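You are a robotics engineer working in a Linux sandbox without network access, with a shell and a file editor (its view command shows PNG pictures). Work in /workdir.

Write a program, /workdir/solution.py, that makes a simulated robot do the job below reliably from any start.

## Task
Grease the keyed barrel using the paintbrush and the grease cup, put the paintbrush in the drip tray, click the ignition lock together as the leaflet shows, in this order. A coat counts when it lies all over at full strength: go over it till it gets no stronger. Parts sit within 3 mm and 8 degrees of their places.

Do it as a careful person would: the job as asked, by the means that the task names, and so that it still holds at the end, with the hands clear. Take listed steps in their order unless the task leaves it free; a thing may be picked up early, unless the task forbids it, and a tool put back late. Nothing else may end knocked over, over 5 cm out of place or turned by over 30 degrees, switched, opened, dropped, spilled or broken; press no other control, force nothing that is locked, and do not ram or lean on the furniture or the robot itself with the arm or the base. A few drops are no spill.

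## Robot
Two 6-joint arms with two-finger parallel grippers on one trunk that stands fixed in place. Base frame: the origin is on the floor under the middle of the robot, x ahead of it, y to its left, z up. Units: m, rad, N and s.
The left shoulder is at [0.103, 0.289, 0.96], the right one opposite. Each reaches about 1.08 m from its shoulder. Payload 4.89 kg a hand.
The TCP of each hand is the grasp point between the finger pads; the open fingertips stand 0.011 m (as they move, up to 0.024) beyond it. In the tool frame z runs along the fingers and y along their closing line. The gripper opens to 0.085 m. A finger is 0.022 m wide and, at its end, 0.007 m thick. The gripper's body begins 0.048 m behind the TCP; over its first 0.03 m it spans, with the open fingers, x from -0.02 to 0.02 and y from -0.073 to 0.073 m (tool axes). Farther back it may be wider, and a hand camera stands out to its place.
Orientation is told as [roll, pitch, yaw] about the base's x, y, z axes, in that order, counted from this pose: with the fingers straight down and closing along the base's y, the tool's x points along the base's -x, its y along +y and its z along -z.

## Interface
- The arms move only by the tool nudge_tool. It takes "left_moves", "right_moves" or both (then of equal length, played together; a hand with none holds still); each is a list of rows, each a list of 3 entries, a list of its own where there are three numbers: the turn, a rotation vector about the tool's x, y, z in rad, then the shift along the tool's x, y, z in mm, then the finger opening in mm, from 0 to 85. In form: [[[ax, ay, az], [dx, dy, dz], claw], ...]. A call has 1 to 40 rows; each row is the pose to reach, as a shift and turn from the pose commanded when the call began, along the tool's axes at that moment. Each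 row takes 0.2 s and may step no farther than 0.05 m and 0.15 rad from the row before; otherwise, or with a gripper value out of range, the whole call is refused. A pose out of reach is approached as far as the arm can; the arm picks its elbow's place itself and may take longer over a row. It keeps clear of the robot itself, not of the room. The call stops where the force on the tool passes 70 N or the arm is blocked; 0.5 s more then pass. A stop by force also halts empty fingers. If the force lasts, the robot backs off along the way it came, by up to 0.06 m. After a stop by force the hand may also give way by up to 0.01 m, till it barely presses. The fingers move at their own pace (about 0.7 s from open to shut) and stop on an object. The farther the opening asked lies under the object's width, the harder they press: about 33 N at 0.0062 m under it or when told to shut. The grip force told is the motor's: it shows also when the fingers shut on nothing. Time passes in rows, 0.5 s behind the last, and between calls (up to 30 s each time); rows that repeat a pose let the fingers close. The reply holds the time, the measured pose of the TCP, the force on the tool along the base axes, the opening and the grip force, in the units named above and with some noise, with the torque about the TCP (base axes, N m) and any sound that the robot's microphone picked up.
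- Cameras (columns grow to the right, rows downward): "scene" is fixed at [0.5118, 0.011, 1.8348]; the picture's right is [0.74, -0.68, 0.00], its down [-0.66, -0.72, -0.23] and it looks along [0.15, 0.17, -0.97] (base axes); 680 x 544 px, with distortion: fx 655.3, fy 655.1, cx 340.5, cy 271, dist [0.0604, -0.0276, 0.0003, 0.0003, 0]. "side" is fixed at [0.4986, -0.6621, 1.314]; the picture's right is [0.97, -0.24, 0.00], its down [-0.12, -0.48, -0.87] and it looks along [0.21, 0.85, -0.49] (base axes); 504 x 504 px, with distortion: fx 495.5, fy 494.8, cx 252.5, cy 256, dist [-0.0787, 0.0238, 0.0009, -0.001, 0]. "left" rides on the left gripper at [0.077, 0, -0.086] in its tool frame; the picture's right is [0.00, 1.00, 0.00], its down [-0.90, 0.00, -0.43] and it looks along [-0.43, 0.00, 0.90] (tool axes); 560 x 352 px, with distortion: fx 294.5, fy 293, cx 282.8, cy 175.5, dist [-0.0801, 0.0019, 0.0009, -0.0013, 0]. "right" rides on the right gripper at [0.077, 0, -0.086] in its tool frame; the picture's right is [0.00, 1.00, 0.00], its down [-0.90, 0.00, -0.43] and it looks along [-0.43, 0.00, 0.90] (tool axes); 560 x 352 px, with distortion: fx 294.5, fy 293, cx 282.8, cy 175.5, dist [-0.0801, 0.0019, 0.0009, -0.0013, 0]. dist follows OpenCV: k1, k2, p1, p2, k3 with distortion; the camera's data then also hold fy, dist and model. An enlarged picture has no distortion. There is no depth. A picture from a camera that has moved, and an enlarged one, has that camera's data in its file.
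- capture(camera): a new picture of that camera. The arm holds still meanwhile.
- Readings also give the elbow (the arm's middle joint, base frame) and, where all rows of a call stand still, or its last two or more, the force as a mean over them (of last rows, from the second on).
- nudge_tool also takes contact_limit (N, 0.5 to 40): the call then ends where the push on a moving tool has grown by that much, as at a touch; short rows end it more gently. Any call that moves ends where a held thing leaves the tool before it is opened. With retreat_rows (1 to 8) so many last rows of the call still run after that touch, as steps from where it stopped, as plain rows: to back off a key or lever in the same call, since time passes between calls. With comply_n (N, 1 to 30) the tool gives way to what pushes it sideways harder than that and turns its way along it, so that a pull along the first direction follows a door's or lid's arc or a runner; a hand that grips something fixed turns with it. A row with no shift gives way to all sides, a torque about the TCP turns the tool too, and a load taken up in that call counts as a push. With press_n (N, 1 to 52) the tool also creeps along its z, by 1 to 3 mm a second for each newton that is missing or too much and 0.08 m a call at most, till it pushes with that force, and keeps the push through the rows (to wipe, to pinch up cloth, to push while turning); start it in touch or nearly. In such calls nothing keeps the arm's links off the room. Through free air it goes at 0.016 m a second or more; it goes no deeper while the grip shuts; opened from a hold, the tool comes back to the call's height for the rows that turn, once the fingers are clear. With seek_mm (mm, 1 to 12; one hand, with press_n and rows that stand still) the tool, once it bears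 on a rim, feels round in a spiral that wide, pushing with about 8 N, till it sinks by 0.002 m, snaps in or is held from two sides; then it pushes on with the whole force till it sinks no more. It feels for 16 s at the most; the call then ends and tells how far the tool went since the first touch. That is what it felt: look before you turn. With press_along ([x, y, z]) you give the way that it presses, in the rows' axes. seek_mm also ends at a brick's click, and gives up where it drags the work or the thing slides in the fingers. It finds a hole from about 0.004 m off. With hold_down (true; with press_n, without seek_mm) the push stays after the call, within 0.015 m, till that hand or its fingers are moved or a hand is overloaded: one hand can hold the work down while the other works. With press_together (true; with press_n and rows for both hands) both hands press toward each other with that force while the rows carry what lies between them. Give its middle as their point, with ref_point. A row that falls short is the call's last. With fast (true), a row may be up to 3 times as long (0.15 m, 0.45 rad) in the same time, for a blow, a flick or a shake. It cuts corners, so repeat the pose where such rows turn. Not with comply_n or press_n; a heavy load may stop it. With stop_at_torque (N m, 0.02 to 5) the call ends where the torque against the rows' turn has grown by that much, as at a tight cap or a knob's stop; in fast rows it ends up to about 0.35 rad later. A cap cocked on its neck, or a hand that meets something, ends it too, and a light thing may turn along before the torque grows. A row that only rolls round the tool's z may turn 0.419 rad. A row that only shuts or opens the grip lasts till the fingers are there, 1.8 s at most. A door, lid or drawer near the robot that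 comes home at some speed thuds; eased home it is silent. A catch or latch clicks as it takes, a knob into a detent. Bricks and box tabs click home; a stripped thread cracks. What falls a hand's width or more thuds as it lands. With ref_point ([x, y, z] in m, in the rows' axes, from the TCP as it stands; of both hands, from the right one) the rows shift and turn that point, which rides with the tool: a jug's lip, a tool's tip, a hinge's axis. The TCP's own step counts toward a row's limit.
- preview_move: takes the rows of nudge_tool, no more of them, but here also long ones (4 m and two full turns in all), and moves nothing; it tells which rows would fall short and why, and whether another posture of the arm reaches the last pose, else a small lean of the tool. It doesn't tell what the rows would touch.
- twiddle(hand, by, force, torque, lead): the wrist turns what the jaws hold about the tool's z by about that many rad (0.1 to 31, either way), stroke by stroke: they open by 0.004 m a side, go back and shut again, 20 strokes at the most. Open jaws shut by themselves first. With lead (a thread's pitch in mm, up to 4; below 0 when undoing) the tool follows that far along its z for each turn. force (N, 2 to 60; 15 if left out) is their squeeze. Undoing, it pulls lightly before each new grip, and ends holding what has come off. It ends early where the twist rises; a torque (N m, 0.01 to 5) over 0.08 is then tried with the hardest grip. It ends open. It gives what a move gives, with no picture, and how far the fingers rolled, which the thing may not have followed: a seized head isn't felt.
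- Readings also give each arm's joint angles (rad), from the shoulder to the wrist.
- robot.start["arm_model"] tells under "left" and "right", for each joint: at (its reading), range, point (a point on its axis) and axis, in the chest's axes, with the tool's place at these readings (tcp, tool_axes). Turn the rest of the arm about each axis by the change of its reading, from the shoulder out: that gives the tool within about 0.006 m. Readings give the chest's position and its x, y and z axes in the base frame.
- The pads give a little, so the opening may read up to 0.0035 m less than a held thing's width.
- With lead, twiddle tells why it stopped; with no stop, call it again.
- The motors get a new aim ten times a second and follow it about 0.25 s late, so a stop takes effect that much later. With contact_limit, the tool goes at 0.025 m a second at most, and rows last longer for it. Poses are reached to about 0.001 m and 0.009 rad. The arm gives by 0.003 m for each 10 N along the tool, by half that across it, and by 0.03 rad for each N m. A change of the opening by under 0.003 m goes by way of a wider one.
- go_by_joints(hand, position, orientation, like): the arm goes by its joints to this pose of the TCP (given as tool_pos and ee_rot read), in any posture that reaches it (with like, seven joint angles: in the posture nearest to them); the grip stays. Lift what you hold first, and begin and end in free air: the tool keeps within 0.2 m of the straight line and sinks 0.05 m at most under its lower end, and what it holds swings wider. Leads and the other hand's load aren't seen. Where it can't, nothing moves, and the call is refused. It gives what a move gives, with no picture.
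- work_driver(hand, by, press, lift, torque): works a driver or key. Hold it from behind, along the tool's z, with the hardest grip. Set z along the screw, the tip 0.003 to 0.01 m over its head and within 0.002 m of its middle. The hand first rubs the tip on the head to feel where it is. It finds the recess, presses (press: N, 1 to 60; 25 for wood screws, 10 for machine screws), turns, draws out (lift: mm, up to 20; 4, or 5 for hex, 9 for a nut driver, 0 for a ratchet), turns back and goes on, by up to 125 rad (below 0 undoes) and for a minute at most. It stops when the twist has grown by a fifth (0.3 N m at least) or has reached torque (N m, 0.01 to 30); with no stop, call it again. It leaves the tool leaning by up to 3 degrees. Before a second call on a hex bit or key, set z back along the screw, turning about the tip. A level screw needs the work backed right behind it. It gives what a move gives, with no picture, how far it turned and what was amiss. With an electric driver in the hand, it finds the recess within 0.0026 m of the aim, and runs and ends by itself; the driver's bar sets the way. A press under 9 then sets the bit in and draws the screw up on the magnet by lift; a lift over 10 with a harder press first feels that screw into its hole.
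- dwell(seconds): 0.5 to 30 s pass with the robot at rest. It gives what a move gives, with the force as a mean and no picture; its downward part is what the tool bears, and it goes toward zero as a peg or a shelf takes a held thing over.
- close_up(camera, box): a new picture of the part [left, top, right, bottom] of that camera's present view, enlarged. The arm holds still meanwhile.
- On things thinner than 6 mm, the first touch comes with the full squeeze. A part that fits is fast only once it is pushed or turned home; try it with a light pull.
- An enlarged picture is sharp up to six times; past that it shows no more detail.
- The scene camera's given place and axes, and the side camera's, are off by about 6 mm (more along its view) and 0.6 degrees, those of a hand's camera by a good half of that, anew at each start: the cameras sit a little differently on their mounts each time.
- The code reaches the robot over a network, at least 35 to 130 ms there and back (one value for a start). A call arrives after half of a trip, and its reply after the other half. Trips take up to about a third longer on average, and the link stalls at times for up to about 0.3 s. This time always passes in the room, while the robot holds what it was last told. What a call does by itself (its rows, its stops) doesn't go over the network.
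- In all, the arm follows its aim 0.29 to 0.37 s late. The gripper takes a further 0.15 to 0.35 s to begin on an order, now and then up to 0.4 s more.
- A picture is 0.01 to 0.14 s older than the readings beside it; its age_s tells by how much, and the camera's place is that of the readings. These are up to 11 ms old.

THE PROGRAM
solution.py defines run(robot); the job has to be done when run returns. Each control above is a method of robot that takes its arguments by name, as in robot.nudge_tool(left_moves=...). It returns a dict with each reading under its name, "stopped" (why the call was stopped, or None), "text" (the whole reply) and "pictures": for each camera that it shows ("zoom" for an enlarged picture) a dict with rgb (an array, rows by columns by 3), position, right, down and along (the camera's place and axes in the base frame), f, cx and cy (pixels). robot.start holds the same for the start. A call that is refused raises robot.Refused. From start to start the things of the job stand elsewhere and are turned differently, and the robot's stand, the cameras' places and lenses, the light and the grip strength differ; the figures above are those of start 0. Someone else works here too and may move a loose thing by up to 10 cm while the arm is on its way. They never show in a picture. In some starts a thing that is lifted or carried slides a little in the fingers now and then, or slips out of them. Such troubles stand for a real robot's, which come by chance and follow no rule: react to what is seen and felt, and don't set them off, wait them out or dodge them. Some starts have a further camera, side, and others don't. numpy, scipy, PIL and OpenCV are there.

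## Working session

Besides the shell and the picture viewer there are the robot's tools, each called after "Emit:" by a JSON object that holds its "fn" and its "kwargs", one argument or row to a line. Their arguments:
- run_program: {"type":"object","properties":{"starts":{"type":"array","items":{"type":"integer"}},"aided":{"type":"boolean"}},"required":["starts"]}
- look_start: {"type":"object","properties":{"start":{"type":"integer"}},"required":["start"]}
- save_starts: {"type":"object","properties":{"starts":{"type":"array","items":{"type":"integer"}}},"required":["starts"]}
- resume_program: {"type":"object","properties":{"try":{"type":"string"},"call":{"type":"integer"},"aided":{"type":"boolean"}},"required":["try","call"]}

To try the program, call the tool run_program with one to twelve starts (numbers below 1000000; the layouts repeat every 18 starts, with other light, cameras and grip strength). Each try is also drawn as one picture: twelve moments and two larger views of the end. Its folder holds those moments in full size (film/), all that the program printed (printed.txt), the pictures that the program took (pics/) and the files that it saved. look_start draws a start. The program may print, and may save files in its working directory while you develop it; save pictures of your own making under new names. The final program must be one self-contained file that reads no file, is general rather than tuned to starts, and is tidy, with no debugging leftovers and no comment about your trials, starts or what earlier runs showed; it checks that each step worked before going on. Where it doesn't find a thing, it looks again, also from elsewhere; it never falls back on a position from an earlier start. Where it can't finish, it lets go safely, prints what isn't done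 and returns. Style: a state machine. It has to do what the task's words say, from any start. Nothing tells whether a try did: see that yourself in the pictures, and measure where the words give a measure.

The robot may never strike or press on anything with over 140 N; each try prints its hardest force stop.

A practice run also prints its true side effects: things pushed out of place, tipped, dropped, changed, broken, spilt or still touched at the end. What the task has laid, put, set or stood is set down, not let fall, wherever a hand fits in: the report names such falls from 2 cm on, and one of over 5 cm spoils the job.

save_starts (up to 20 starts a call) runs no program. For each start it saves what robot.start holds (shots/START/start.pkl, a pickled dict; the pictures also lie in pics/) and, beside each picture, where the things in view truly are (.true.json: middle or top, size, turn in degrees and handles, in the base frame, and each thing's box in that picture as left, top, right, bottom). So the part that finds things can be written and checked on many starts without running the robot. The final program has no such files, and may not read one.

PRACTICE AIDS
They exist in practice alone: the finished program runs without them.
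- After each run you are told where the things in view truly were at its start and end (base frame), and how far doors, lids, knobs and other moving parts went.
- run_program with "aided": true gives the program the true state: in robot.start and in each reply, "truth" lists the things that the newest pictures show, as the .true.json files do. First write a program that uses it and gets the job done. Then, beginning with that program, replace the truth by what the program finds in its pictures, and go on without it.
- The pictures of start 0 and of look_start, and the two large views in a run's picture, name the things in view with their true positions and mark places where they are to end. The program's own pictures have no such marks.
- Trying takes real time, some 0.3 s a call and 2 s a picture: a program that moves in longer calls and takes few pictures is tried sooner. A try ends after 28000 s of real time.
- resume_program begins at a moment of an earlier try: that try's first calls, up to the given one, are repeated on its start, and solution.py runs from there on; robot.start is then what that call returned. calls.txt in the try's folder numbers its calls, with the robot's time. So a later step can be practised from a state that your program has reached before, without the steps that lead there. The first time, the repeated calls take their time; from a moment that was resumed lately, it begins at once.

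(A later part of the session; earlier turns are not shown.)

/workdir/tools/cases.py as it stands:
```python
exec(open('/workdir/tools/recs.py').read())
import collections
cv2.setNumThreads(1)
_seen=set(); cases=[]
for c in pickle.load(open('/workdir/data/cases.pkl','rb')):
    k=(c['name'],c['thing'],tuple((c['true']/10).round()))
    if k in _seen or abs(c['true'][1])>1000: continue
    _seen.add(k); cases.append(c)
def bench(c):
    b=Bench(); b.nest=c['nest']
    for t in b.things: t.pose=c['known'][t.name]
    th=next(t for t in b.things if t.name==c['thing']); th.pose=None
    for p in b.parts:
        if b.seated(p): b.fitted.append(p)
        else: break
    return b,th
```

```bash
cd /workdir; cat src/70_hands.py src/30_models.py
```

```text
# ---------------------------------------------------------------- handling things

DOWN = 3.0      # a part that is this near its place has passed every rim
MOST_SLACK = 2.0


class Hands:
    """Picks things up, sets them down and fits the parts of the lock."""

    def __init__(self, rig, bench, pilot, eyes, planner):
        self.rig, self.bench, self.pilot, self.eyes, self.planner = rig, bench, pilot, eyes, planner

    def grip(self, thing, plan):
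        arm, hold = plan.arm, inverse(thing.pose) @ plan.grasp
        self.pilot.go(arm, shifted(plan.grasp, HOVER * way_out(plan.grasp)), plan.grip.span)
        self.eyes.confirm(arm, thing, 0.3 * thing.shape.radius, 0.75 * thing.sure)
        grasp = thing.pose @ hold
        if norm(grasp[:3, 3] - plan.grasp[:3, 3]) > 9:
            raise Trouble(f"the {thing.name} has moved")
        arm.move(shifted(grasp, HOVER * way_out(grasp)))
        if not arm.feel(grasp, 4, step=4.0) or norm(arm.pose[:3, 3] - grasp[:3, 3]) < 3:
            arm.settle(grasp)
            arm.set_jaw(0)
        if not -3.5 < arm.opening - plan.grip.width < 1.5:
            self.withdraw(arm, plan.grip)
            thing.lose()
            raise Trouble(f"the {arm.side} hand did not get hold of the {thing.name}")
        missed = carry(inverse(arm.pose), grasp[:3, 3]) * (1, 0, 1)
        arm.load, arm.clicked, thing.pose = Load(thing, shifted(inverse(hold), missed), plan.grip), False, None

    def pick(self, thing, plan):
        self.grip(thing, plan)
        self.rise(plan.arm)

    @staticmethod
    def rise(arm):
        arm.move(shifted(arm.aim, HOVER * way_out(arm.aim)), step=14.0)

    def withdraw(self, arm, grip):
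        arm.set_jaw(grip.span)
        self.rise(arm)

    def let_go(self, arm):
        thing, grip = arm.load.thing, arm.load.grip
        thing.pose, thing.clicked, arm.load = arm.carried, thing.snaps and arm.clicked, None
        self.withdraw(arm, grip)

    def hover(self, arm, goal):
        """Brings the load to just over its goal."""
        obstacles, points = self.bench.obstacles(), arm.load.thing.points
        lift = next((h for h in range(8, 70, 2) if gaps(carry(goal, points) + h * UP, obstacles).min() > 7.5), 70)
        hand = goal @ inverse(arm.load.seat)
        self.pilot.go(arm, shifted(hand, (lift + 12) * UP))
        if arm.feel(shifted(hand, lift * UP), 3, step=4.0):
            arm.move(shifted(arm.aim, 8 * UP))
        return lift

    def line_up(self, arm, goal, lift):
        """Puts the load straight over its goal, and returns the hand's pose at the goal."""
        hand = goal @ inverse(arm.load.seat)
        if self.pilot.clearance(arm, [shifted(hand, lift * UP)]) < -1:
            raise Trouble(f"the {arm.load.thing.name} has shifted in the fingers too far")
        arm.move(shifted(hand, lift * UP), step=10.0)
        arm.settle(shifted(hand, lift * UP))
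        return hand

    def put(self, arm, goal):
        """Sets the load down at the goal."""
        thing = arm.load.thing
        lift = self.hover(arm, goal)
        if thing in self.bench.parts:
            point = carry(arm.carried, thing.shape.middle)
            self.eyes.watch(arm, point)
            self.eyes.weigh_up(arm, self.eyes.views(point, thing.shape.radius + 10))
        hand = self.line_up(arm, goal, lift)
        arm.feel(shifted(hand, -10 * UP), 1.5, step=1.0)
        self.let_go(arm)
        if thing in self.bench.parts:
            thing.lose()
            self.eyes.seek(thing)
        else:
            thing.pose = self.bench.rested(thing, goal, UP)

    def free(self, thing, planner):
        """The planner's way to take the thing; first it is stood up, or rid of its neighbours, if need be."""
        self.planner.slack = 0.0
        for _ in range(7):
            plan = None if self.bench.under_brush(thing) else planner(thing)
            if plan:
                return plan
            moved, plan = self.planner.clearing(thing, planner)
            if plan:
                self.pick(moved, plan)
                self.put(plan.arm, plan.goal)
            elif self.planner.slack == MOST_SLACK:
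                break
            self.planner.slack = 0.0 if plan else self.planner.slack + MOST_SLACK / 2
        thing.lose()
        raise Trouble(f"the {thing.name} cannot be taken where it lies")

    def take(self, thing, planner):
        plan = self.free(thing, planner)
        self.pick(thing, plan)
        return plan

    def empty(self):
        """Sets down what the hands hold: the brush on its rest, a part on a free place unless it has clicked home."""
        for arm in self.rig.arms:
            arm.send([arm.aim] * 3)
            arm.ease()
        for arm in filter(None, map(self.rig.holder_of, self.bench.things)):
            if arm.load.thing.snaps and arm.clicked:
                self.let_go(arm)
            else:
                self.put(arm, self.planner.resting_place(arm))

    def lower(self, arm):
        """Lets go of the load on whatever lies under it."""
        if arm.load:
            arm.feel(shifted(arm.aim, (self.bench.nest[2, 3] - arm.aim[2, 3]) * UP), 3, step=4.0)
            self.let_go(arm)

    def aim_at_mate(self, arm, goal):
        """Measures the held part and the one that is to guide it; returns the goal set onto that."""
        part = arm.load.thing
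        point = carry(arm.carried, (0, 0, 0))
        views = self.eyes.views(point, 40)
        self.eyes.measure(arm, views)
        if part.mate is None:
            nest = fit(NEST, self.bench.nest, views, stiffness(1, 0.001, 0.003, 0.3), FINE, self.eyes.screens(point))
            return nest @ inverse(self.bench.nest) @ goal
        mate = self.bench.parts[part.mate]
        self.eyes.refine(mate, views, stiffness(1, 0.01, 0.03, 0.3), radius=0, least=0.18)
        return frame(np.r_[mate.pose[:2, 3], goal[2, 3]], spin(self.bench.twist(mate)) @ goal[:3, :3])

    def push_home(self, arm, goal, hand):
        """Lowers the held part into its place, pressing as far as need be; tells whether it got there."""
        part = arm.load.thing
        arm.feel(shifted(hand, -3 * UP), 3)
        for force, options in ((20 if part.snaps else 8, {}), (26 if part.snaps else 8, {"seek_mm": 3})):
            if arm.clicked or not part.snaps and arm.carried[2, 3] - goal[2, 3] < DOWN:
                return True
            arm.press(-UP, force, rows=8, **options)
            arm.ease()
            if not arm.clicked:
                self.eyes.measure(arm, self.eyes.views(carry(arm.carried, part.shape.middle), 40))
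                if arm.carried[2, 3] - goal[2, 3] < DOWN:
                    return True
        return arm.clicked

    def insert(self, arm, goal):
        part = arm.load.thing
        lift = self.hover(arm, goal)
        self.eyes.watch(arm, carry(arm.carried, (0, 0, 0)))
        for _ in range(3):
            goal = self.aim_at_mate(arm, goal)
            if self.push_home(arm, goal, self.line_up(arm, goal, lift - 4)):
                break
            arm.move(shifted(arm.aim, (goal[2, 3] + lift - arm.carried[2, 3]) * UP), step=5.0)
        else:
            raise Trouble(f"the {part.name} does not go into its place")
        self.let_go(arm)
        part.pose = goal
        self.eyes.refine(part, self.eyes.views(part.middle, 40), stiffness(2, 0.05, 0.08, 2))

    def thumb(self, part):
        """Presses on the top of a part that stands in its place but has not clicked."""
        arm = self.eyes.nearer_arm(part.middle)
        top = carry(part.pose, part.shape.high[2] * UP)
        hand = frame(top + tip_length(part.thumbs) * UP, hand_axes(arm.heading(top)))
        self.pilot.go(arm, shifted(hand, 12 * UP), part.thumbs)
        arm.clicked = False
        arm.feel(shifted(hand, -4 * UP), 3)
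        arm.press(-UP, 32, rows=8)
        arm.ease()
        part.clicked = arm.clicked
        self.rise(arm)
        part.lose()
        self.eyes.seek(part)

# ---------------------------------------------------------------- the things of the job

def screws(x, y, z, middle=(0, 0)):
    return [Round(3.6, z, z, at=(middle[0] + a * x, middle[1] + b * y)) for a in (1, -1) for b in (1, -1)]


BENCH_HEIGHT = 740.0

# The fixtures, in the frame of the nest: its origin lies on the bench under the pocket.
SOCKET_AT = (-20.0, -88.7)
NEST = Shape([Block((-46.4, 46.5), (-52.5, 52.5), (0.6, 9.7), 2), Block((-27.2, 25.5), (-25.4, 25.4), (9.7, 18), 5)],
             [Round(16.9, 9.7, 18), Block((-27.2, 0), (-8, 8), (9.7, 18))],
             [Block((31, 40.3), (-31.5, 31.5), (10.3, 10.3))] + screws(39.5, 46, 10.4), pitch=2.0)
SOCKET = Shape([Block((-48, 8), (-116.2, -61.0), (0, 8), 2), Round(10.6, 8, 21, at=SOCKET_AT)],
               [Round(6.9, 8, 21, at=SOCKET_AT)], screws(21.5, 21.5, 8.3, SOCKET_AT))
BOARDS = Shape([Block((-80, 68), (70, 237), (0, 8), 2), Block((50, 300), (268, 430), (0, 8), 2),
                Block((-144.5, -105), (-150, 18), (0, 8), 2),
                Block((-137, -113), (-8.5, 0.5), (8, 28), 2), Block((-137, -113), (-134, -125), (8, 28), 2)],
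               [Block((-132.5, -117.5), (-150, 15), (20.7, 50))],
               screws(67.5, 77, 8.3, (-6, 154)) + screws(13.5, 77.5, 8.3, (-125, -66)), pitch=2.5)
FIXTURES = (NEST, SOCKET, BOARDS)
STATION = Shape(*([piece for shape in FIXTURES for piece in getattr(shape, kind)]
                  for kind in ("solids", "hollows", "marks")), pitch=3.0)

BRUSH_ON_REST = frame((-125, 42, 25), turn([90 * DEG, 0, 0]))

# What the hands keep clear of besides: the bench, the leaflet behind the work and the next station's kit.
TABLE = Shape([Block((-215, 400), (-900, 900), (-30, 0))], pitch=100)
LEAFLET = Shape([Block((0, 600), (-260, 250), (-100, 0))], pitch=100)
LEAFLET_SLOPE = frame((-4, 0, 0), turn([0, -58 * DEG, 0]))
NEXT_STATION = Shape([Block((75, 300), (295, 600), (0, 24)), Block((225, 400), (270, 600), (0, 85))], pitch=100)

# The loose things, each standing on the origin, turned as it is to end.
BASE = Shape([Round(16.2, 0.5, 24), Block((-27.3, -14), (-6.8, 6.8), (1.5, 11.6)),
              Block((-31, -27), (-4, 4), (4.5, 8.5))],
             [Round(11.5, 14, 23), Round(11.5, 23, 24, top=12.5)])
ROTOR = Shape([Round(9.8, 0, 1.9, top=11), Round(11, 1.9, 18)], [Round(6.5, 14, 17), Round(6.5, 17, 18, top=7.5)],
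              [Round(11, 5, 5)])
RING = Shape([Round(14, 0, 8)], [Round(11.5, 0, 7.2), Round(11.5, 7.2, 8, top=12.3)])
HOUSING = Shape([Round(19.6, 0, 16.8), Round(12.2, 16.8, 41.6), Block((-7, 7), (-32.4, 32.4), (7.8, 12.8), 3.8)],
                [Round(16.8, 0, 13), Round(7.1, 13, 40), Round(7.1, 40, 41.6, top=8.2),
                 Round(3.2, 7.8, 12.8, at=(0, 26)), Round(3.2, 7.8, 12.8, at=(0, -26))])
CAP = Shape([Round(15.1, 0, 11)], [Round(12.6, 0, 8), Round(8.1, 8, 9.8), Round(8.1, 9.8, 11, top=9.3)])
BARREL = Shape([Block((-1.6, 1.6), (-3.5, 3.5), (0, 2.5)), Round(5.6, 2.5, 3.8), Round(4.7, 3.8, 5), Round(6.5, 5, 29.6),
                Round(7.4, 29.6, 32.3), Round(7.1, 32.3, 33.7), Block((-4.5, 4.5), (-1, 1), (33.7, 37)),
                Block((-11.1, 11.1), (-2.9, 2.9), (37, 58.8), 5.5, axis=1)])
CUP = Shape([Round(42, 0, 52, top=44.3)], [Round(42, 38, 80, top=45.9)], [Round(43.3, 52, 52)], pitch=2.5)
TRAY = Shape([Block((-29, 29), (-149, 149), (2, 14), 10)], [Block((-26, 26), (-146, 146), (4, 40), 8)],
             [Block((-26, 26), (-146, 146), (14, 14), 8)], pitch=3.0)
BRUSH = Shape([Round(2.6, 0, 18, top=4.6), Round(3.9, 18, 48), Round(4.4, 48, 261, top=2.4)], pitch=2.0)


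@lru_cache(maxsize=None)
def hand_shape(opening):
    """The gripper with its camera, in the tool's frame."""
    tip, solids = tip_length(opening), []
    for side, (width, inner, outer, back, front) in itertools.product((1, -1), (
            (11, 0, 7, 37, 0), (7.5, 7, 14, 40, 6.5), (14, 1, 32, 56, 39), (14, 1, 42, 72, 56))):
        across = sorted(side * (opening / 2 + np.array([inner, outer])))
        solids.append(Block((-width, width), across, (tip - back, tip - front), 2, axis=1))
    solids += [Block((-20, 20), (-70, 70), (-95, -52), 12, axis=0), Round(38, -200, -100),
               Block((-55, -31), (-18, 18), (-122, -82)), Block((62, 98), (-16, 16), (-126, -82), 12, axis=1)]
    return Shape(solids, pitch=3.5)


UPRIGHT, LYING, INVERTED = 0.0, 90 * DEG, 180 * DEG
ASLANT = DEG * np.array([55, 120, 152])


@dataclass(eq=False)
class Grip:
    """A way to hold a thing: across a width, between two heights, at one of some yaws unless it is round there."""
    width: float
    low: float
    high: float
    yaws: np.ndarray = None
    cost: float = 0.0
    roll: float = 0.08          # how far the thing may be turned about the line of the fingers
    play: float = 8.0           # how much wider than the width the fingers come and go

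    @property
    def span(self):
        return self.width + self.play

    def yaws_on(self, pose):
        """The yaws to try on a thing at this pose; if any will do, among them those that have the fingers level."""
        return ANY_YAW + bearing(pose[2, :3]) if self.yaws is None else self.yaws


@dataclass(eq=False)
class Thing:
    """A loose thing: how it looks and is held, and where it is believed to be."""
    name: str
    shape: Shape
    colour: tuple               # its tint against that of the bench
    spread: tuple
    period: float = 0.0         # the yaw after which it looks the same; 0 if it is round
    step: float = 20 * DEG      # how far apart the yaws are that a search tries
    usual: tuple = (UPRIGHT,)   # the tilts at which it mostly rests
    rare: tuple = ()
    sure: float = 0.55          # a close look that scores more than this leaves no doubt
    faintest: float = 0.1       # the least score that it has in the overview where it is
    warm_at: float = None       # a height at which it is redder than as far from its other end
    grips: tuple = ()
    seat: float = None          # the height of its foot in the finished lock
    mate: int = None            # which of the parts guides it there, if not the nest
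    thumbs: float = None        # if it clicks home: the opening at which the fingertips can press on its top
    wobble: float = 0.25        # how far it may be tilted against a guess
    clicked: bool = False
    pose: np.ndarray = None
    score: float = 0.0          # that of the sighting which gave the pose
    last_seen: np.ndarray = None    # its pose before it was lost

    @property
    def middle(self):
        return carry(self.pose, self.shape.middle)

    @property
    def points(self):
        return self.shape.skin

    @property
    def snaps(self):
        return self.thumbs is not None

    def lose(self):
        self.last_seen, self.pose = self.pose, None

    def attitudes(self, tilts, roll, slack):
        """The turns that it may have at these tilts: a roll apart about its axis, and with its ends a slack apart."""
        for tilt in tilts:
            count = max(1, round(2 * np.pi * self.shape.radius * math.sin(tilt) / slack))
            yaws = np.arange(0, max(self.period - DEG, DEG), self.step if count == 1 else roll)
            for heading, yaw in itertools.product(np.arange(count) * 2 * np.pi / count, yaws):
                yield turn(level(heading) * tilt) @ spin(heading + yaw)

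    def variants(self, pose):
        """The turns that are near that of a pose, with either end first."""
        step, across = 6 / self.shape.radius, unit(cross(pose[:3, 2], UP))
        pitches = step * np.arange(-int(0.45 / step), int(0.45 / step) + 1)
        yaws = np.arange(0, max(self.period - DEG, DEG), 30 * DEG)
        for pitch, slew, end, yaw in itertools.product(pitches, (-step, 0, step), (0, np.pi), yaws):
            yield turn(pitch * across + slew * UP) @ pose[:3, :3] @ turn([end, 0, 0]) @ spin(yaw)

    def placed(self, middle, attitude):
        return frame(middle - attitude @ self.shape.middle, attitude)

    def right_way_round(self, pose, views):
        """The pose, turned end for end if the thing's colours say so."""
        def warmth(height):
            found = []
            for view in views:
                facing = bearing(carry(inverse(pose), view.eye)) + np.linspace(-1, 1, 9)
                points = [self.shape.high[0] * level(angle) + (height + rise) * UP
                          for angle in facing for rise in (-1, 0, 1)]
                found.append(tint(view.colours(carry(pose, points))) @ (0, 1, -1))
            return np.mean(found)

        length = self.shape.high[2]
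        if self.warm_at is not None and warmth(length - self.warm_at) > warmth(self.warm_at) + 0.03:
            return pose @ frame(length * UP, turn([np.pi, 0, 0]))
        return pose


ANY_YAW = np.arange(0, 360, 15) * DEG
FACETS = np.arange(11.25, 360, 22.5) * DEG
KEY_FLATS = Grip(6.4, 38, 58, np.array([0, 180]) * DEG, roll=0.008)
KEY_EDGES = Grip(22.6, 42, 53, np.array([90, 270]) * DEG, cost=1.0)
BARREL_SIDES = Grip(13.6, 10, 28, cost=1.0, play=17.0)
HANDLE = Grip(8.0, 83, 110, roll=0.008)
HANDLE_MIDDLE = Grip(7.6, 110, 160, roll=0.008)


def lock_parts():
    """The parts in the order of the leaflet."""
    return [
        Thing("switch base", BASE, (-1.15, 0.1, 0.13), (0.5, 0.09, 0.12), 360 * DEG,
              rare=(LYING, INVERTED), grips=(Grip(32.4, 1, 24, FACETS),), seat=10),
        Thing("contact rotor", ROTOR, (0.2, 0.13, 0.06), (0.4, 0.06, 0.06), usual=(UPRIGHT, LYING),
              rare=(INVERTED,), sure=0.6, warm_at=3.5, grips=(Grip(22, 2, 18),), seat=24, mate=0),
        Thing("detent ring", RING, (-0.3, 0.3, -0.65), (0.5, 0.17, 0.45),
              rare=(LYING, INVERTED), sure=0.66, grips=(Grip(28, 0, 8),), seat=34, mate=1),
        Thing("ignition housing", HOUSING, (-0.3, 0.06, 0.12), (0.9, 0.05, 0.06), 180 * DEG, sure=0.52,
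              rare=(LYING, INVERTED), grips=(Grip(24.4, 17, 41.5, FACETS), Grip(39.2, 0, 16.5, FACETS, cost=1.5)),
              seat=29, mate=0, thumbs=14),
        Thing("face cap", CAP, (-0.1, 0.12, 0.06), (0.8, 0.06, 0.06),
              rare=(LYING, INVERTED), sure=0.62, grips=(Grip(30.2, 0, 11),), seat=63, mate=3, thumbs=18),
        Thing("keyed barrel", BARREL, (-0.85, 0.07, 0.1), (0.5, 0.08, 0.1), 180 * DEG,
              usual=(UPRIGHT, LYING), sure=0.45, grips=(KEY_FLATS, KEY_EDGES, BARREL_SIDES), seat=39, mate=3, thumbs=0)]


def grease_kit():
    """The cup, the tray and the brush."""
    return [
        Thing("grease cup", CUP, (-0.75, 0.22, -0.65), (0.6, 0.25, 0.5), faintest=0.4, wobble=0.002),
        Thing("drip tray", TRAY, (-0.05, 0.09, 0.1), (0.6, 0.06, 0.07), 180 * DEG, 3 * DEG, faintest=0.4, wobble=0.002),
        Thing("paintbrush", BRUSH, (-0.1, 0.33, -1.1), (0.5, 0.2, 0.7), usual=(LYING,), sure=0.6,
              faintest=0.25, warm_at=226, grips=(HANDLE,), wobble=0.015)]
```

```bash
cd /workdir; cat src/40_vision.py src/00_head.py
```

```text
# ---------------------------------------------------------------- pictures

FINE = (2, 1.3, 0.8, 0.6, 0.6)      # how far a fit that starts close looks for edges, round by round
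VIEW_ERROR = 0.6                    # by about this much a view is out of place against the others
LONGEST_EDGE = 33.0


def camera_pose(picture):
    return frame(1000 * np.array(picture["position"]),
                 np.transpose([picture["right"], picture["down"], picture["along"]]))


def sample(image, pixels):
    flat = np.asarray(pixels, np.float32).reshape(len(pixels), -1, 2)
    values = cv2.remap(image, flat, None, cv2.INTER_LINEAR, borderMode=cv2.BORDER_REPLICATE)
    return values.reshape(*pixels.shape[:-1], -1)


def tint(rgb):
    """Brightness, redness and blueness on a log scale."""
    tone = np.log(rgb + 8)
    return np.stack([tone.mean(axis=-1), tone[..., 0] - tone[..., 1], tone[..., 2] - tone[..., 1]], axis=-1)


def in_sight(points, eye, screens):
    """Which points none of the screens, pairs of shape and pose, hides from the eye."""
    seen = np.ones(len(points), bool)
    for screen, place in screens:
        seen &= ~screen.hides(carry(inverse(place), points), carry(inverse(place), eye), 0.04)
    return seen


class View:
    """An undistorted picture and the pose of its camera."""

    def __init__(self, picture, pose, distance):
        self.pose, self.f, self.distance = pose, picture["f"], distance
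        self.centre = np.array([picture["cx"], picture["cy"]])
        self.rgb = np.asarray(picture["rgb"], np.float32)
        self.size = np.array(self.rgb.shape[1::-1])
        self.tone = cv2.GaussianBlur(np.log(self.rgb + 25), (0, 0), 0.9)
        self.counted, self.grains = np.ones_like(self.tone[..., 0]), {}

    @property
    def eye(self):
        return self.pose[:3, 3]

    def grain(self, shrink):
        """The direction of the edges, as a vector at twice its angle that saturates with contrast."""
        if shrink not in self.grains:
            tone, counted = (cv2.resize(image, None, fx=shrink, fy=shrink, interpolation=cv2.INTER_AREA)
                             for image in (self.tone, self.counted))
            gx, gy = (cv2.Sobel(tone, -1, dx, 1 - dx, scale=1 / 8) for dx in (1, 0))
            xx, yy, xy = (np.sum(a * b, axis=2) for a, b in ((gx, gx), (gy, gy), (gx, gy)))
            grain = np.dstack([xx - yy, 2 * xy]) * (counted / (xx + yy + 0.04 ** 2))[..., None]
            self.grains[shrink] = cv2.GaussianBlur(grain, (0, 0), 0.8)
        return self.grains[shrink]

    @cached_property
    def lines(self):
        """The ends of the straight edges that are longer than any on a part."""
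        channels = np.uint8(np.clip(100 * (self.tone - 3.2), 0, 255))
        found = (cv2.createLineSegmentDetector().detect(channel)[0] for channel in cv2.split(channels))
        ends = [pair for segments in found if segments is not None for pair in segments.reshape(-1, 2, 2)]
        return [pair for pair in ends if norm(pair[0] - pair[1]) > LONGEST_EDGE * self.f / self.distance]

    def without(self, known):
        """A copy in which long lines do not count, nor the edges that it shows of known shapes at their poses."""
        view, width = copy(self), max(5, round(2.2 * self.f / self.distance))
        view.counted, view.grains, ends = self.counted.copy(), {}, list(self.lines)
        for shape, pose in known:
            pixels, expected = self.strokes(shape, pose)
            if len(pixels) >= 10:
                angles = np.arctan2(expected[:, 1], expected[:, 0]) / 2
                half = np.c_[-np.sin(angles), np.cos(angles)] * 0.4 * shape.pitch * self.f / self.distance
                ends += list(np.stack([pixels - half, pixels + half], axis=1)[self.support(shape, pose) > 0.3])
        cv2.polylines(view.counted, np.int32(np.round(ends)), False, 0, width)
        return view

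    def on_level(self, pixels, height):
        """Where the rays through these pixels meet a level plane."""
        flat = (np.asarray(pixels, float) - self.centre) / self.f
        rays = np.concatenate([flat, np.ones_like(flat[..., :1])], axis=-1) @ self.pose[:3, :3].T
        return self.eye + rays * (height - self.eye[2]) / rays[..., 2:]

    def project(self, points):
        local = carry(inverse(self.pose), points)
        return self.centre + self.f * local[..., :2] / np.maximum(local[..., 2:], 1.0)

    def shows(self, points, margin=3):
        pixels = self.project(points)
        return np.all((pixels > margin) & (pixels < self.size - margin), axis=-1)

    def sees(self, points, screens):
        return self.shows(points) & in_sight(points, self.eye, screens)

    def colours(self, points):
        return sample(self.rgb, self.project(points))

    def blue_spot(self, height, mask=1.0):
        """The middle of the bluest patch, taken to lie at this height; or None if nothing is blue."""
        blueness = tint(cv2.GaussianBlur(self.rgb, (0, 0), 1)) @ (0, -1, 1) * mask
        pixels = np.argwhere(blueness > max(0.55, 0.65 * blueness.max()))[:, ::-1]
        return self.on_level(np.median(pixels, axis=0), height) if len(pixels) > 5 else None

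    def edges(self, shape, pose, screens=()):
        """The shape's edge points in this picture, and the ways across the edges."""
        points, tangents = shape.outline(carry(inverse(pose), self.eye))
        points, tangents = carry(pose, points), tangents @ pose[:3, :3].T
        seen = self.sees(points, screens)
        return points[seen], unit(np.cross(tangents, points - self.eye))[seen]

    def strokes(self, shape, pose, screens=()):
        """The pixels of the shape's edges and the grain that is expected at them."""
        points, across = self.edges(shape, pose, screens)
        pixels = self.project(points)
        normal = unit(self.project(points + 0.1 * across) - pixels)
        return pixels, np.c_[2 * normal[:, 0] ** 2 - 1, 2 * normal.prod(axis=1)]

    def shrink_for(self, shape, coarse=1.0):
        return min(1.0, 2 * self.distance / self.f / shape.pitch / coarse)

    def support(self, shape, pose, screens=()):
        """For each edge point, from -1 to 1, how well the picture bears it out."""
        pixels, expected = self.strokes(shape, pose, screens)
        if len(pixels) < 10:
            return np.zeros(10)
        shrink = self.shrink_for(shape)
        return np.sum(sample(self.grain(shrink), (pixels + 0.5) * shrink - 0.5) * expected, axis=1)

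    def search(self, shape, pose, radius, coarse=1.0, likeness=None, screens=()):
        """The pose slid level, by up to the radius, to where it suits the picture best; and its score.

        The score tells how well the edges agree and, given a map of that, how like the colour is.
        """
        pixels, expected = self.strokes(shape, pose, screens)
        if len(pixels) < 10:
            return pose, 0.0
        shrink, middle = self.shrink_for(shape, coarse), carry(pose, shape.middle)
        room = int(radius * shrink * self.f / ((middle - self.eye) @ self.pose[:3, 2]))

        def overlap(image, scale, places, values):
            cells = np.round((places + 0.5) * shrink - 0.5).astype(int)
            low, size = cells.min(axis=0), np.ptp(cells, axis=0) + 1
            template = np.zeros((size[1], size[0], *image.shape[2:]), np.float32)
            np.add.at(template, tuple((cells - low).T[::-1]), values)
            window = cv2.warpAffine(image, np.c_[scale * np.eye(2), room - low], tuple(map(int, size + 2 * room)))
            return cv2.matchTemplate(window, template, cv2.TM_CCORR) / len(places)

        scores = overlap(self.grain(shrink), 1.0, pixels, expected)
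        if likeness is not None:
            scores *= overlap(likeness, shrink, self.project(carry(pose, shape.body)), 1.0)
        _, best, _, cell = cv2.minMaxLoc(scores)
        moved = self.on_level(self.project(middle) + (np.array(cell) - room) / shrink, middle[2])
        return shifted(pose, moved - middle), best

    def match(self, shape, pose, reach, screens=()):
        """For each edge point: the way across, how far off a picture edge lies, and its weight."""
        points, across = self.edges(shape, pose, screens)
        if len(points) == 0:
            return points, across, np.zeros(0), np.zeros(0)
        pixel = norm(points[0] - self.eye) / self.f
        step = max(0.5 * pixel, reach / 24)
        offsets = step * np.arange(-int(reach / step) - 2, int(reach / step) + 3)
        lines = points[:, None] + offsets[:, None] * across[:, None]
        along = unit(np.cross(across, points - self.eye))[:, None] * max(pixel, 0.3)
        tone = sum(sample(self.tone, self.project(lines + k * along)) for k in (-1, 0, 1)) / 3
        slope = np.linalg.norm(tone[:, 2:] - tone[:, :-2], axis=2) * max(pixel, step) / (2 * step)
        left, middle, right = slope[:, :-2], slope[:, 1:-1], slope[:, 2:]
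        strength = np.where((middle >= left) & (middle > right), middle / (middle + 0.06), 0)
        best = np.argmax(strength * np.exp(-1.5 * (offsets[2:-2] / reach) ** 2), axis=1)
        a, b, c, weight = (v[np.arange(len(best)), best] for v in (left, middle, right, strength))
        found = offsets[2:-2][best] + 0.5 * step * (c - a) / np.maximum(2 * b - a - c, 1e-6)
        return points, across, np.where(weight > 0, found, 0), weight ** 2


def overhead(views, low, high, height, scale):
    """One view straight down, between two corners of a level, from views that share their eye."""
    eye = views[0].eye
    xs, ys = np.arange(low[0], high[0], 1 / scale), np.arange(high[1], low[1], -1 / scale)
    ground = np.dstack([*np.meshgrid(xs, ys), np.full((len(ys), len(xs)), height)])
    total, weight = 0.0, 1e-6
    for view in views:
        pixels = view.project(ground)
        inside = np.minimum(pixels, view.size - 1 - pixels).min(axis=2, keepdims=True)
        share = np.clip(inside, 1e-2, 40) ** 2 * view.f ** 4
        total, weight = total + share * sample(view.rgb, pixels), weight + share
    picture = dict(rgb=total / weight, f=scale * (eye[2] - height),
                   cx=scale * (eye[0] - xs[0]), cy=scale * (ys[0] - eye[1]))
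    return View(picture, frame(eye, np.diag([1.0, -1.0, -1.0])), eye[2] - height)


def solve(jacobian, offsets, weights, scale, prior, pull):
    """A robust least-squares step that is drawn towards pull with the prior's stiffness."""
    errors = np.zeros(len(offsets))
    for _ in range(5):
        w = weights / (1 + (errors / scale) ** 2) / max(scale, 0.3) ** 2 / 8
        step = np.linalg.solve(jacobian.T @ (w[:, None] * jacobian) + prior,
                               jacobian.T @ (w * offsets) + prior @ pull)
        errors = offsets - jacobian @ step
    return step


def agreement(offsets, weights, reach):
    return float(np.mean(np.sqrt(weights) * np.exp(-(offsets / (0.6 * reach)) ** 2)))


def grip_stiffness(hand, pose, grip):
    """The prior of a held thing, which slides and pivots on the pads but stays between them."""
    lever = carry(hand, (0, 0, 18)) - pose[:3, 3]
    at_pads = np.block([[np.eye(3), np.cross(np.eye(3), lever).T], [np.zeros((3, 3)), np.eye(3)]])
    spreads = np.array([2.0, 0.7, 2.0, 0.02, 0.08, grip.roll])
    scaled = np.kron(np.eye(2), hand[:3, :3].T) @ at_pads / spreads[:, None]
    return scaled.T @ scaled


def fit(shape, guess, views, prior, reaches=(4, 3, 2, 1.3, 0.8, 0.6), screens=()):
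    """The pose at which the shape lies on the edges in the pictures."""
    pose, errors = guess, np.zeros(3 * len(views))
    shares = np.kron(np.eye(len(views)) - 1 / len(views), np.eye(3)).reshape(len(views), 3, -1)
    prior = block_diag(prior, np.eye(len(errors)) / VIEW_ERROR ** 2)
    for reach in reaches:
        found = []
        for view, share in zip(views, shares):
            points, across, offsets, weights = view.match(shape, shifted(pose, share @ errors), reach, screens)
            found.append((np.hstack([across, np.cross(points - pose[:3, 3], across), across @ share]), offsets, weights))
        jacobian, offsets, weights = (np.concatenate(column) for column in zip(*found))
        if len(offsets) < 10:
            return guess
        step = solve(jacobian, offsets, weights, 0.35 * reach, prior, np.r_[difference(guess, pose), -errors])
        pose, errors = nudged(pose, step[:6]), errors + step[6:]
    return pose


class Sighting:
    """A pose with the mean and the net sum of the support that some views give it, less any doubt."""

    def __init__(self, shape, pose, views, screens, doubt=0.0):
        support = np.concatenate([view.support(shape, pose, screens) for view in views]) - doubt
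        self.pose, self.score, self.evidence = pose, support.mean(), np.sum(support - 0.25)


def best_of(shape, poses, views, screens):
    return max((Sighting(shape, pose, views, screens) for pose in poses), key=lambda seen: seen.evidence)


def meeting(views, points, near):
    """Where the lines of sight through the points, one for each view, meet; as near to a place as they leave free."""
    normal, pull = 0.003 * np.eye(3), np.zeros(3)
    for view, point in zip(views, points):
        ray = unit(point - view.eye)
        across = np.eye(3) - np.outer(ray, ray)
        normal, pull = normal + across, pull + across @ (point - near)
    return near + np.linalg.solve(normal, pull)


def candidates(shape, guesses, views, radius, prior, screens):
    """The likeliest few poses of a shape that lies within the radius of one of the guessed poses."""
    def slid(guess, reach):
        middle = carry(guess, shape.middle)
        poses, scores = zip(*(view.search(shape, guess, reach, 1.5, screens=screens) for view in views))
        return sum(scores), shifted(guess, meeting(views, [carry(p, shape.middle) for p in poses], middle) - middle)

    for reach, keep in ((radius, 24), (2.5, 4)):
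        tried = sorted((slid(guess, reach) for guess in guesses), key=lambda entry: -entry[0])
        guesses = [pose for _, pose in tried[:keep]]
    return [fit(shape, pose, views, prior, screens=screens) for pose in guesses]


def polish(thing, poses, views, prior, screens):
    """The best close fit from these poses; what is not round is also tried turned a little, if the prior lets it."""
    shape = thing.shape
    seen = best_of(shape, [fit(shape, pose, views, prior, FINE, screens) for pose in poses], views, screens)
    axis = seen.pose[:3, 2]
    if thing.period and axis @ prior[3:, 3:] @ axis < 0.025 ** -2:
        turned = best_of(shape, [seen.pose @ frame(R=spin(yaw)) for yaw in np.arange(-6, 7) * 2.5 * DEG], views, screens)
        turned = Sighting(shape, fit(shape, turned.pose, views, prior, FINE, screens), views, screens, 0.005)
        seen = max(seen, turned, key=lambda sighting: sighting.evidence)
    return seen


def calibrate(views, told, guess):
    """A hand camera's true mount and the nest's pose, from views of it at several hand poses."""
    hands = [view.pose @ inverse(told) for view in views]
    seen = [fit(NEST, view.search(NEST, guess, 20)[0], [view], stiffness(5, 0.005, 0.03)) for view in views]
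    prior = np.diag(np.r_[np.diag(stiffness(3.5, 0.006, 0.006)), np.diag(stiffness(20, 0.0003, 0.1))])
    mount, nest = told, guess
    for reach in (2.0, 2.0, 1.3, 1.0, 0.8, 0.6, 0.6):
        found = []
        for view, hand, pose in zip(views, hands, seen):
            points, across, offsets, weights = view.match(NEST, pose, reach)
            expected = carry(view.pose @ inverse(hand @ mount) @ nest @ inverse(pose), points)
            of_mount = np.hstack([across @ hand[:3, :3], np.cross(points - view.eye, across) @ hand[:3, :3]])
            of_nest = np.hstack([across, np.cross(points - pose[:3, 3], across)])
            offsets = offsets + np.sum((points - expected) * across, axis=1)
            found.append((np.hstack([-of_mount, of_nest]), offsets, weights))
        jacobian, offsets, weights = (np.concatenate(column) for column in zip(*found))
        step = solve(jacobian, offsets, weights, 0.35 * reach, prior,
                     np.r_[difference(told, mount), difference(guess, nest)])
        mount, nest = nudged(mount, step[:6]), nudged(nest, step[6:])
        if reach < 2:
            seen = [view.pose @ inverse(hand @ mount) @ nest for view, hand in zip(views, hands)]
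    return mount, nest, agreement(offsets - jacobian @ step, weights, reach)


"""Grease the keyed barrel, lay the brush in the drip tray, click the ignition lock together.

Lengths are in mm, angles in rad, and poses are 4 x 4 matrices in the base frame.
"""
import itertools
import math
import re
from contextlib import suppress
from copy import copy
from dataclasses import dataclass
from enum import Enum, auto
from functools import cached_property, lru_cache, reduce

import cv2
import numpy as np
from scipy.linalg import block_diag
from scipy.spatial.transform import Rotation

DEG = np.pi / 180
UP = np.array([0.0, 0.0, 1.0])


class Trouble(Exception):
    """A step did not work out."""


# ---------------------------------------------------------------- geometry

def unit(v):
    v = np.asarray(v, float)
    return v / np.sqrt((v * v).sum(axis=-1, keepdims=True) + 1e-24)


def norm(v):
    return math.hypot(*v)


def cross(a, b):
    return np.array([a[1] * b[2] - a[2] * b[1], a[2] * b[0] - a[0] * b[2], a[0] * b[1] - a[1] * b[0]])


def wrap(angle):
    return (angle + np.pi) % (2 * np.pi) - np.pi


def turn(vector):
    return cv2.Rodrigues(np.asarray(vector, float))[0]


def turn_vector(R):
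    return Rotation.from_matrix(R[:3, :3]).as_rotvec()


def spin(angle):
    return turn(UP * angle)


def swing(a, b):
    """The shortest rotation that takes direction a to direction b."""
    return turn(unit(cross(a, b)) * angle_between(a, b))


def angle_between(a, b):
    return math.atan2(norm(cross(a, b)), np.dot(a, b))


def level(angle):
    return np.array([math.cos(angle), math.sin(angle), 0.0])


def bearing(v):
    return math.atan2(v[1], v[0])


def frame(position=(0, 0, 0), R=np.eye(3)):
    T = np.eye(4)
    T[:3, :3], T[:3, 3] = R, position
    return T


def inverse(T):
    return frame(-T[:3, :3].T @ T[:3, 3], T[:3, :3].T)


def carry(T, points):
    return np.asarray(points, float) @ T[:3, :3].T + T[:3, 3]


def shifted(T, offset):
    return frame(T[:3, 3] + offset, T[:3, :3])


def nudged(T, step):
    """T turned about its own origin by step[3:] and shifted by step[:3]."""
    return frame(T[:3, 3] + step[:3], turn(step[3:]) @ T[:3, :3])


def difference(T, start):
    """The step that nudges start onto T."""
    return np.r_[T[:3, 3] - start[:3, 3], turn_vector(T[:3, :3] @ start[:3, :3].T)]


def stiffness(shift, tilt, yaw, height=None):
    """The prior of a pose that is known to within these spreads."""
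    return np.diag(np.array([shift, shift, height or shift, tilt, tilt, yaw], float) ** -2.0)
```

```bash
cd /workdir; cat tmp/t78.py; cat tmp/t75.py; cat tools/dev.py; ls -t tmp | head -30
```

```text
exec(open("/workdir/tools/recs.py").read())
cv2.setNumThreads(1)
I=pickle.load(open('/workdir/data/ins.pkl','rb')); seen={}; sel=[]
for c in I:
    r=c['r']; g=carry(r['guess'],(0,0,0))-r['nest'][:3,3]; t=c['tilt'] or 0; ok=c['off']<22
    if ok and t<8 and not (c['name'] in('r31/57','r31/63','r31/65') ): continue
    if ok and c['thing']=='keyed barrel' and c['name'][:3]!='r30': continue
    if ok and t<40 and c['name'][:3] in ('r28','r29'): continue
    k=(c['name'] if ok else c['name'][:3],c['thing'],ok,tuple(((c['true'] if ok else g)[:2]/(10 if ok else 60)).round()))
    seen[k]=seen.get(k,0)+1
    if seen[k]>(2 if ok and t>40 else 1): continue
    sel.append(c)
part=int(sys.argv[1]); kind=sys.argv[2]; only=sys.argv[3:]
sel=[c for c in sel if (c['off']<22)==(kind=='true') and (not only or c['name'] in only or c['thing'][-4:].strip() in only)]
print(len(sel))
for c in sel[part::2]:
    r=c['r']; b,E,th=world(r); vs=views(r); g=r['guess']; th.pose=None; t0=time.time()
    sc=b.screens(carry(g,th.shape.middle),th)
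    s=E.identify(th,g,vs,sc,np.array([4.6,-0.16,-0.1])); sv=[b.sifted(v,th) for v in vs]
    sco=lambda p,V:Sighting(th.shape,p,V,sc,0.04*max(0,b.oddness(th,p)-2.5)).score
    m=lambda p:carry(p,th.shape.middle)
    print(th.name[-4:],c['name'],r['n'],m(s.pose)-b.nest[:3,3],f"old e{norm(m(r['pose'])-c['true']):.0f} t{tilt_of(r['pose'])/DEG:.0f} s{sco(r['pose'],vs):.2f} | new e{norm(m(s.pose)-c['true']):.0f} t{tilt_of(s.pose)/DEG:.0f} s{sco(s.pose,sv):.2f} raw{sco(s.pose,vs):.2f} | Tt{c['tilt']} {time.time()-t0:.0f}s",flush=True)
exec(open("/workdir/tools/cases.py").read())
FLOOR=float(sys.argv[2]); part=int(sys.argv[1])
def mask(self, view, thing):
        (x0, y0), (x1, y1) = WORK_AREA
        areas = [(carry(place, list(itertools.product(xs, ys, [0]))), value) for place, xs, ys, value in (
            (self.nest, (x0, x1), (y0, y1), 1.0), (self.nest, (85, x1), (280, y1), 0.3),
            (self.nest @ self.leaflet, (5, 120), (-240, 220), 0.0))]
        areas += [(carry(other.pose, other.points), 0.6 if other is self.tray else 0.3) for other in self.loose(thing)]
        mask = np.zeros(view.rgb.shape[:2], np.float32)
        for points, value in areas:
            cv2.fillConvexPoly(mask, cv2.convexHull(view.project(points).astype(np.int32)), value)
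        return mask
def likeness(self, view, thing):
        tints = tint(cv2.GaussianBlur(view.rgb, (0, 0), 1)) - self.bench_tint(view, self.nest)
        off = (tints - thing.colour) / thing.spread
        return (self.mask(view, thing) *(FLOOR+(1-FLOOR)/ (1 + np.sum(off ** 2, axis=2) ** 2))).astype(np.float32)
Bench.mask=mask; Bench.likeness=likeness
R=[]
for c in cases[part::2]:
    t=c['tilt'] or 0
    if c['thing']=='keyed barrel': continue
    if c['isfirst'] and t<5 and not c['name'].startswith('r31'): continue
    b,th=bench(c); v=views(c)[0]; b.find_leaflet(v); t0=time.time()
    v=v.without([(s,b.nest) for s in FIXTURES]+[(o.shape,o.pose) for o in b.loose()]); t1=time.time()-t0
    tilts=th.usual if t<50 or (t<130 and LYING in th.usual) else th.rare
    L=b.likeness(v,th); F=[(v.search(th.shape,p,0,likeness=L)[1],carry(p,th.shape.middle)) for p in b.scan(v,th,tilts)]
    tr=max([s for s,m in F if norm((m-c['true'])[:2])<17],default=0); fa=max([(s,tuple((m-b.nest[:3,3])[:2].round().tolist())) for s,m in F if norm((m-c['true'])[:2])>25],default=(0,0))
    R.append((tr,fa[0]))
    if tr<1.5*fa[0]: print(c['name'],c['n'],c['thing'],'first' if c['isfirst'] else '',c['tilt'],(c['true']-c['nest'][:3,3]).round(),f'true {tr:.2f} false {fa[0]:.2f}',fa[1],f'{t1:.1f} {time.time()-t0:.1f}s',flush=True)
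R=np.array(R); print(len(R),(R[:,0]<R[:,1]).sum(),np.percentile(R[:,0],[5,50])*100)

# ======== dev layer
import re,time as _t,traceback,pickle,builtins
np.set_printoptions(precision=1,suppress=True,linewidth=200)
class D: truth={}; handled={}; rec=[]; job=None; n=0; t0=_t.process_time(); f=open('log.txt','w'); brief=[]
def now(): return f"{D.job.rig.readings['time']:6.1f} #{D.n:<4d}" if D.job else ''
def log(*a): builtins.print(now(),*a,file=D.f,flush=True)
def print(*a):
    log(*a); t=' '.join(map(str,a))
    if t.startswith('trouble'):
        if not isinstance(a[1],Trouble): log(traceback.format_exc()); t='EXC '+repr(a[1])
        D.brief.append(now()+t[:90])
    elif 'done' in t: D.brief.append(now()+t)
_call=Rig.call
def call(s,name,**kw):
    if s.readings['time']>globals().get('LIMIT',2300): raise KeyboardInterrupt
    r=_call(s,name,**kw); D.n+=1
    for t in r.get('truth') or []:
        o=D.truth.get(t['name']); D.truth[t['name']]=t; k=lambda t:1000*np.array(t.get('centre') or t['top'])
        if o and norm((k(o)-k(t))[:2])>3 and not any(a.load and a.load.thing.name==t['name'] for a in s.arms) and D.n-D.handled.get(t['name'],-99)>8: log('    MOVED',t['name'],k(o),k(t),o.get('yaw'),t.get('yaw'),t.get('tilt'))
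    D.handled.update({a.load.thing.name:D.n for a in s.arms if a.load})
    extra=[l for l in r['text'].split('\n') if l and not re.match(r'(left_|right_|chest|time|truth|picture|left joints|right joints)',l)]
    if name!='close_up' and (r['stopped'] or extra): log('    ~',[e[:110] for e in extra])
    return r
Rig.call=call
def rel(p): return p-D.job.bench.nest[:3,3]
def pd(T): return f"{rel(T[:3,3])} t{tilt_of(T)/DEG:.0f} y{bearing(T[:3,0])/DEG:.0f}"
def err(th,T):
    t=D.truth.get(th.name)
    if not t or 'centre' not in t: return ''
    return f"| err{carry(T,th.shape.middle)-1000*np.array(t['centre'])} Tt{t.get('tilt')} Ty{t.get('yaw')}"
def snap(tag,views,items,**more):
    D.rec.append(dict(n=D.n,tag=tag,pose=items[0][1],truth=dict(D.truth),nest=D.job.bench.nest,arms=[(a.pose,a.opening) for a in D.job.rig.arms],known={t.name:t.pose for t in D.job.bench.things},**more,
        views=[dict(jpg=cv2.imencode('.jpg',v.rgb.astype(np.uint8),[1,95])[1],pose=v.pose,f=v.f,cx=v.centre[0],cy=v.centre[1],distance=v.distance) for v in views]))
    ims=[]
    for v in views:
        im=cv2.resize(v.rgb.astype(np.uint8),None,fx=1.25,fy=1.25,interpolation=cv2.INTER_CUBIC)
        for (sh,T,sc),col in zip(items,((255,0,0),(0,255,0),(0,255,255))):
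            for u in (v.project(v.edges(sh,T,sc)[0])+.5)*1.25-.5: cv2.circle(im,(int(u[0]*8),int(u[1]*8)),7,col,-1,cv2.LINE_AA,3)
        ims.append(cv2.resize(im,(700,438)))
    cv2.imwrite(f'v{D.n:04d}_{tag}.jpg',np.hstack(ims)[...,::-1],[1,80])
def hook(cls,name,after=None,before=None):
    f=getattr(cls,name); static=isinstance(cls.__dict__[name],staticmethod)
    def g(*a,**k):
        if before: before(*a,**k)
        r=f(*a,**k)
        if after: after(r,*a,**k)
        return r
    setattr(cls,name,staticmethod(g) if static else g)
_S=Sighting.__init__
def S(s,shape,pose,views,screens,doubt=0.0): _S(s,shape,pose,views,screens,doubt); s.a=(shape,views,screens)
Sighting.__init__=S
_polish=polish
def polish(*a): D.seen=_polish(*a); D.seens=(getattr(D,'seens',[])+[D.seen])[-2:]; return D.seen
def a_inspect(r,s,th,g): log('  inspect',th.name,pd(r.pose),f's{r.score:.2f} raw{D.seen.score:.2f} guess{rel(carry(g,th.shape.middle))}',err(th,r.pose)); snap('ins_'+th.name[-4:].strip(),r.a[1],[(th.shape,r.pose,r.a[2])],guess=g)
hook(Eyes,'inspect',a_inspect)
_refine=Eyes.refine
def refine(s,th,views,*a,**k):
    p=th.pose
    try: _refine(s,th,views,*a,**k)
    finally:
        b=D.seen; d=difference(b.pose,p)
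        log('  refine',th.name,pd(b.pose),f's{b.score:.2f} d{d[:3]}{d[3:]/DEG}',err(th,b.pose)); snap('ref_'+th.name[-4:].strip(),views,[(th.shape,b.pose,b.a[2])],guess=p)
Eyes.refine=refine
_weigh=Eyes.weigh_up
def weigh(s,arm,views,*a,**k):
    p=arm.load.seat; th=arm.load.thing; g=arm.carried
    if not views: log('  weigh: no views'); return False
    try: return _weigh(s,arm,views,*a,**k)
    finally:
        b=min(D.seens,key=lambda x:np.abs(x.pose-arm.carried).sum()); d=difference(inverse(arm.pose)@b.pose,p)
        log('  weigh',th.name,pd(b.pose),f's{b.score:.2f} v{len(views)} tool d{d[:3]}{d[3:]/DEG}',err(th,b.pose)); snap('wei_'+th.name[-4:].strip(),views,[(th.shape,b.pose,b.a[2])],guess=g,side=arm.side)
Eyes.weigh_up=weigh
hook(Eyes,'calibrate',lambda r,s,arm:log('  cal',arm.side,r[:3,3],f'{bearing(r[:3,0])/DEG:.2f}',(r[:3,3]-1000*np.array(D.truth['paintbrush']['centre'])-[124.95,76.9,-25]) if 'paintbrush' in D.truth else ''))
def b_grip(s,th,p):
    h=inverse(th.pose)@p.grasp; log('  grip',th.name,p.arm.side,f'c{p.cost:.1f} w{p.grip.width} a{angle_between(h[:3,2],-UP)/DEG:.0f} z{carry(h,[0,0,tip_length(p.grip.width)])[2]:.0f} lean{angle_between(p.grasp[:3,2],-UP)/DEG:.0f} goal',pd(p.goal))
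hook(Hands,'grip',lambda r,s,th,p:log(f'  gripped w={p.arm.opening:.1f} f={float(p.arm.reading("gripper_force")):.0f}'),b_grip)
def foot(arm): return f"{pd(arm.carried) if arm.load else rel(arm.pose[:3,3])} F{arm.reading('ft_force')}"
hook(Arm,'feel',lambda r,arm,goal,*a,**k:log('   feel',arm.side,'touched' if r else 'free',foot(arm),'left',goal[:3,3]-arm.pose[:3,3]) if r or arm.load else None)
hook(Arm,'press',lambda r,arm,way,f,*a,**k:log('   press',f,k,foot(arm)))
hook(Hands,'line_up',lambda r,s,arm,goal,lift:log('   lined up',pd(arm.carried),'goal',pd(goal)))
_search=View.search
def search(s,shape,pose,radius,*a,**k):
    r=_search(s,shape,pose,radius,*a,**k)
    if radius==3 and 'likeness' in k: D.scores.append(round(r[1],2))
    return r
View.search=search
D.scores=[]
def a_survey(r,s):
    if D.scores: log('  scores',D.scores)
    D.scores=[]
hook(Eyes,'survey',a_survey)
def a_over(v,s):
    cv2.imwrite(f'v{D.n:04d}_over.jpg',v.rgb.astype(np.uint8)[...,::-1],[1,92]); D.rec.append(dict(n=D.n,tag='over',truth=dict(D.truth),nest=s.bench.nest,known={t.name:t.pose for t in s.bench.things},views=[dict(jpg=cv2.imencode('.jpg',v.rgb.astype(np.uint8),[1,95])[1],pose=v.pose,f=v.f,cx=v.centre[0],cy=v.centre[1],distance=v.distance)]))
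hook(Eyes,'overview',a_over)
_look=Camera.look
def look(s,*a): D.view=_look(s,*a); return D.view
Camera.look=look
def a_strength(r,s,side): log('  strength',side,np.round(100*r).astype(int).T.tolist()); snap(f'coat{side}',[D.view],[(Shape([Block((6.6,6.7),(-2.8,2.8),(7.6,26.2),0.01,axis=0)]),s.holder.carried@frame(R=spin(side*np.pi/2+WAFERS)),())],barrel=s.holder.carried)
hook(Painter,'strength',a_strength)
hook(Arm,'ease',lambda r,arm:log('   eased',foot(arm)))
hook(Hands,'withdraw',None,lambda s,arm,w:log('   let go',arm.side,f'w={arm.opening:.1f}'))
hook(Painter,'choose_spot',lambda r,s:log('  spot',rel(s.spot)))
hook(Pilot,'make_way',None,lambda s,arm:log('   make way',arm.side) if arm.load else None)
def run(robot):
    D.truth={t['name']:t for t in robot.start.get('truth') or []}
    job=D.job=Job(robot); job.MOST_TROUBLES=globals().get('TROUBLES',12)
    try:
        if 'setup' in globals(): setup(job)
        job.run()
    except KeyboardInterrupt: D.brief.append('TIME LIMIT')
    except Exception: log(traceback.format_exc()); D.brief.append('CRASH')
    pickle.dump(D.rec,open('rec.pkl','wb'))
    builtins.print('\n'.join(D.brief),f'cpu {_t.process_time()-D.t0:.0f}s calls {D.n}')
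t80.py
o.jpg
t79.py
a1.txt
a0.txt
t78.py
e4.py
t77.py
t76.py
t75.py
e3.py
t74.py
t73.py
t72.py
mkcases.py
e2.py
t71.py
t70.py
e1.py
t67.py
t66.py
o.png
t65.py
t64.py
t63.py
devc.py
e41.py
t62.py
t61.py
t60.py
```

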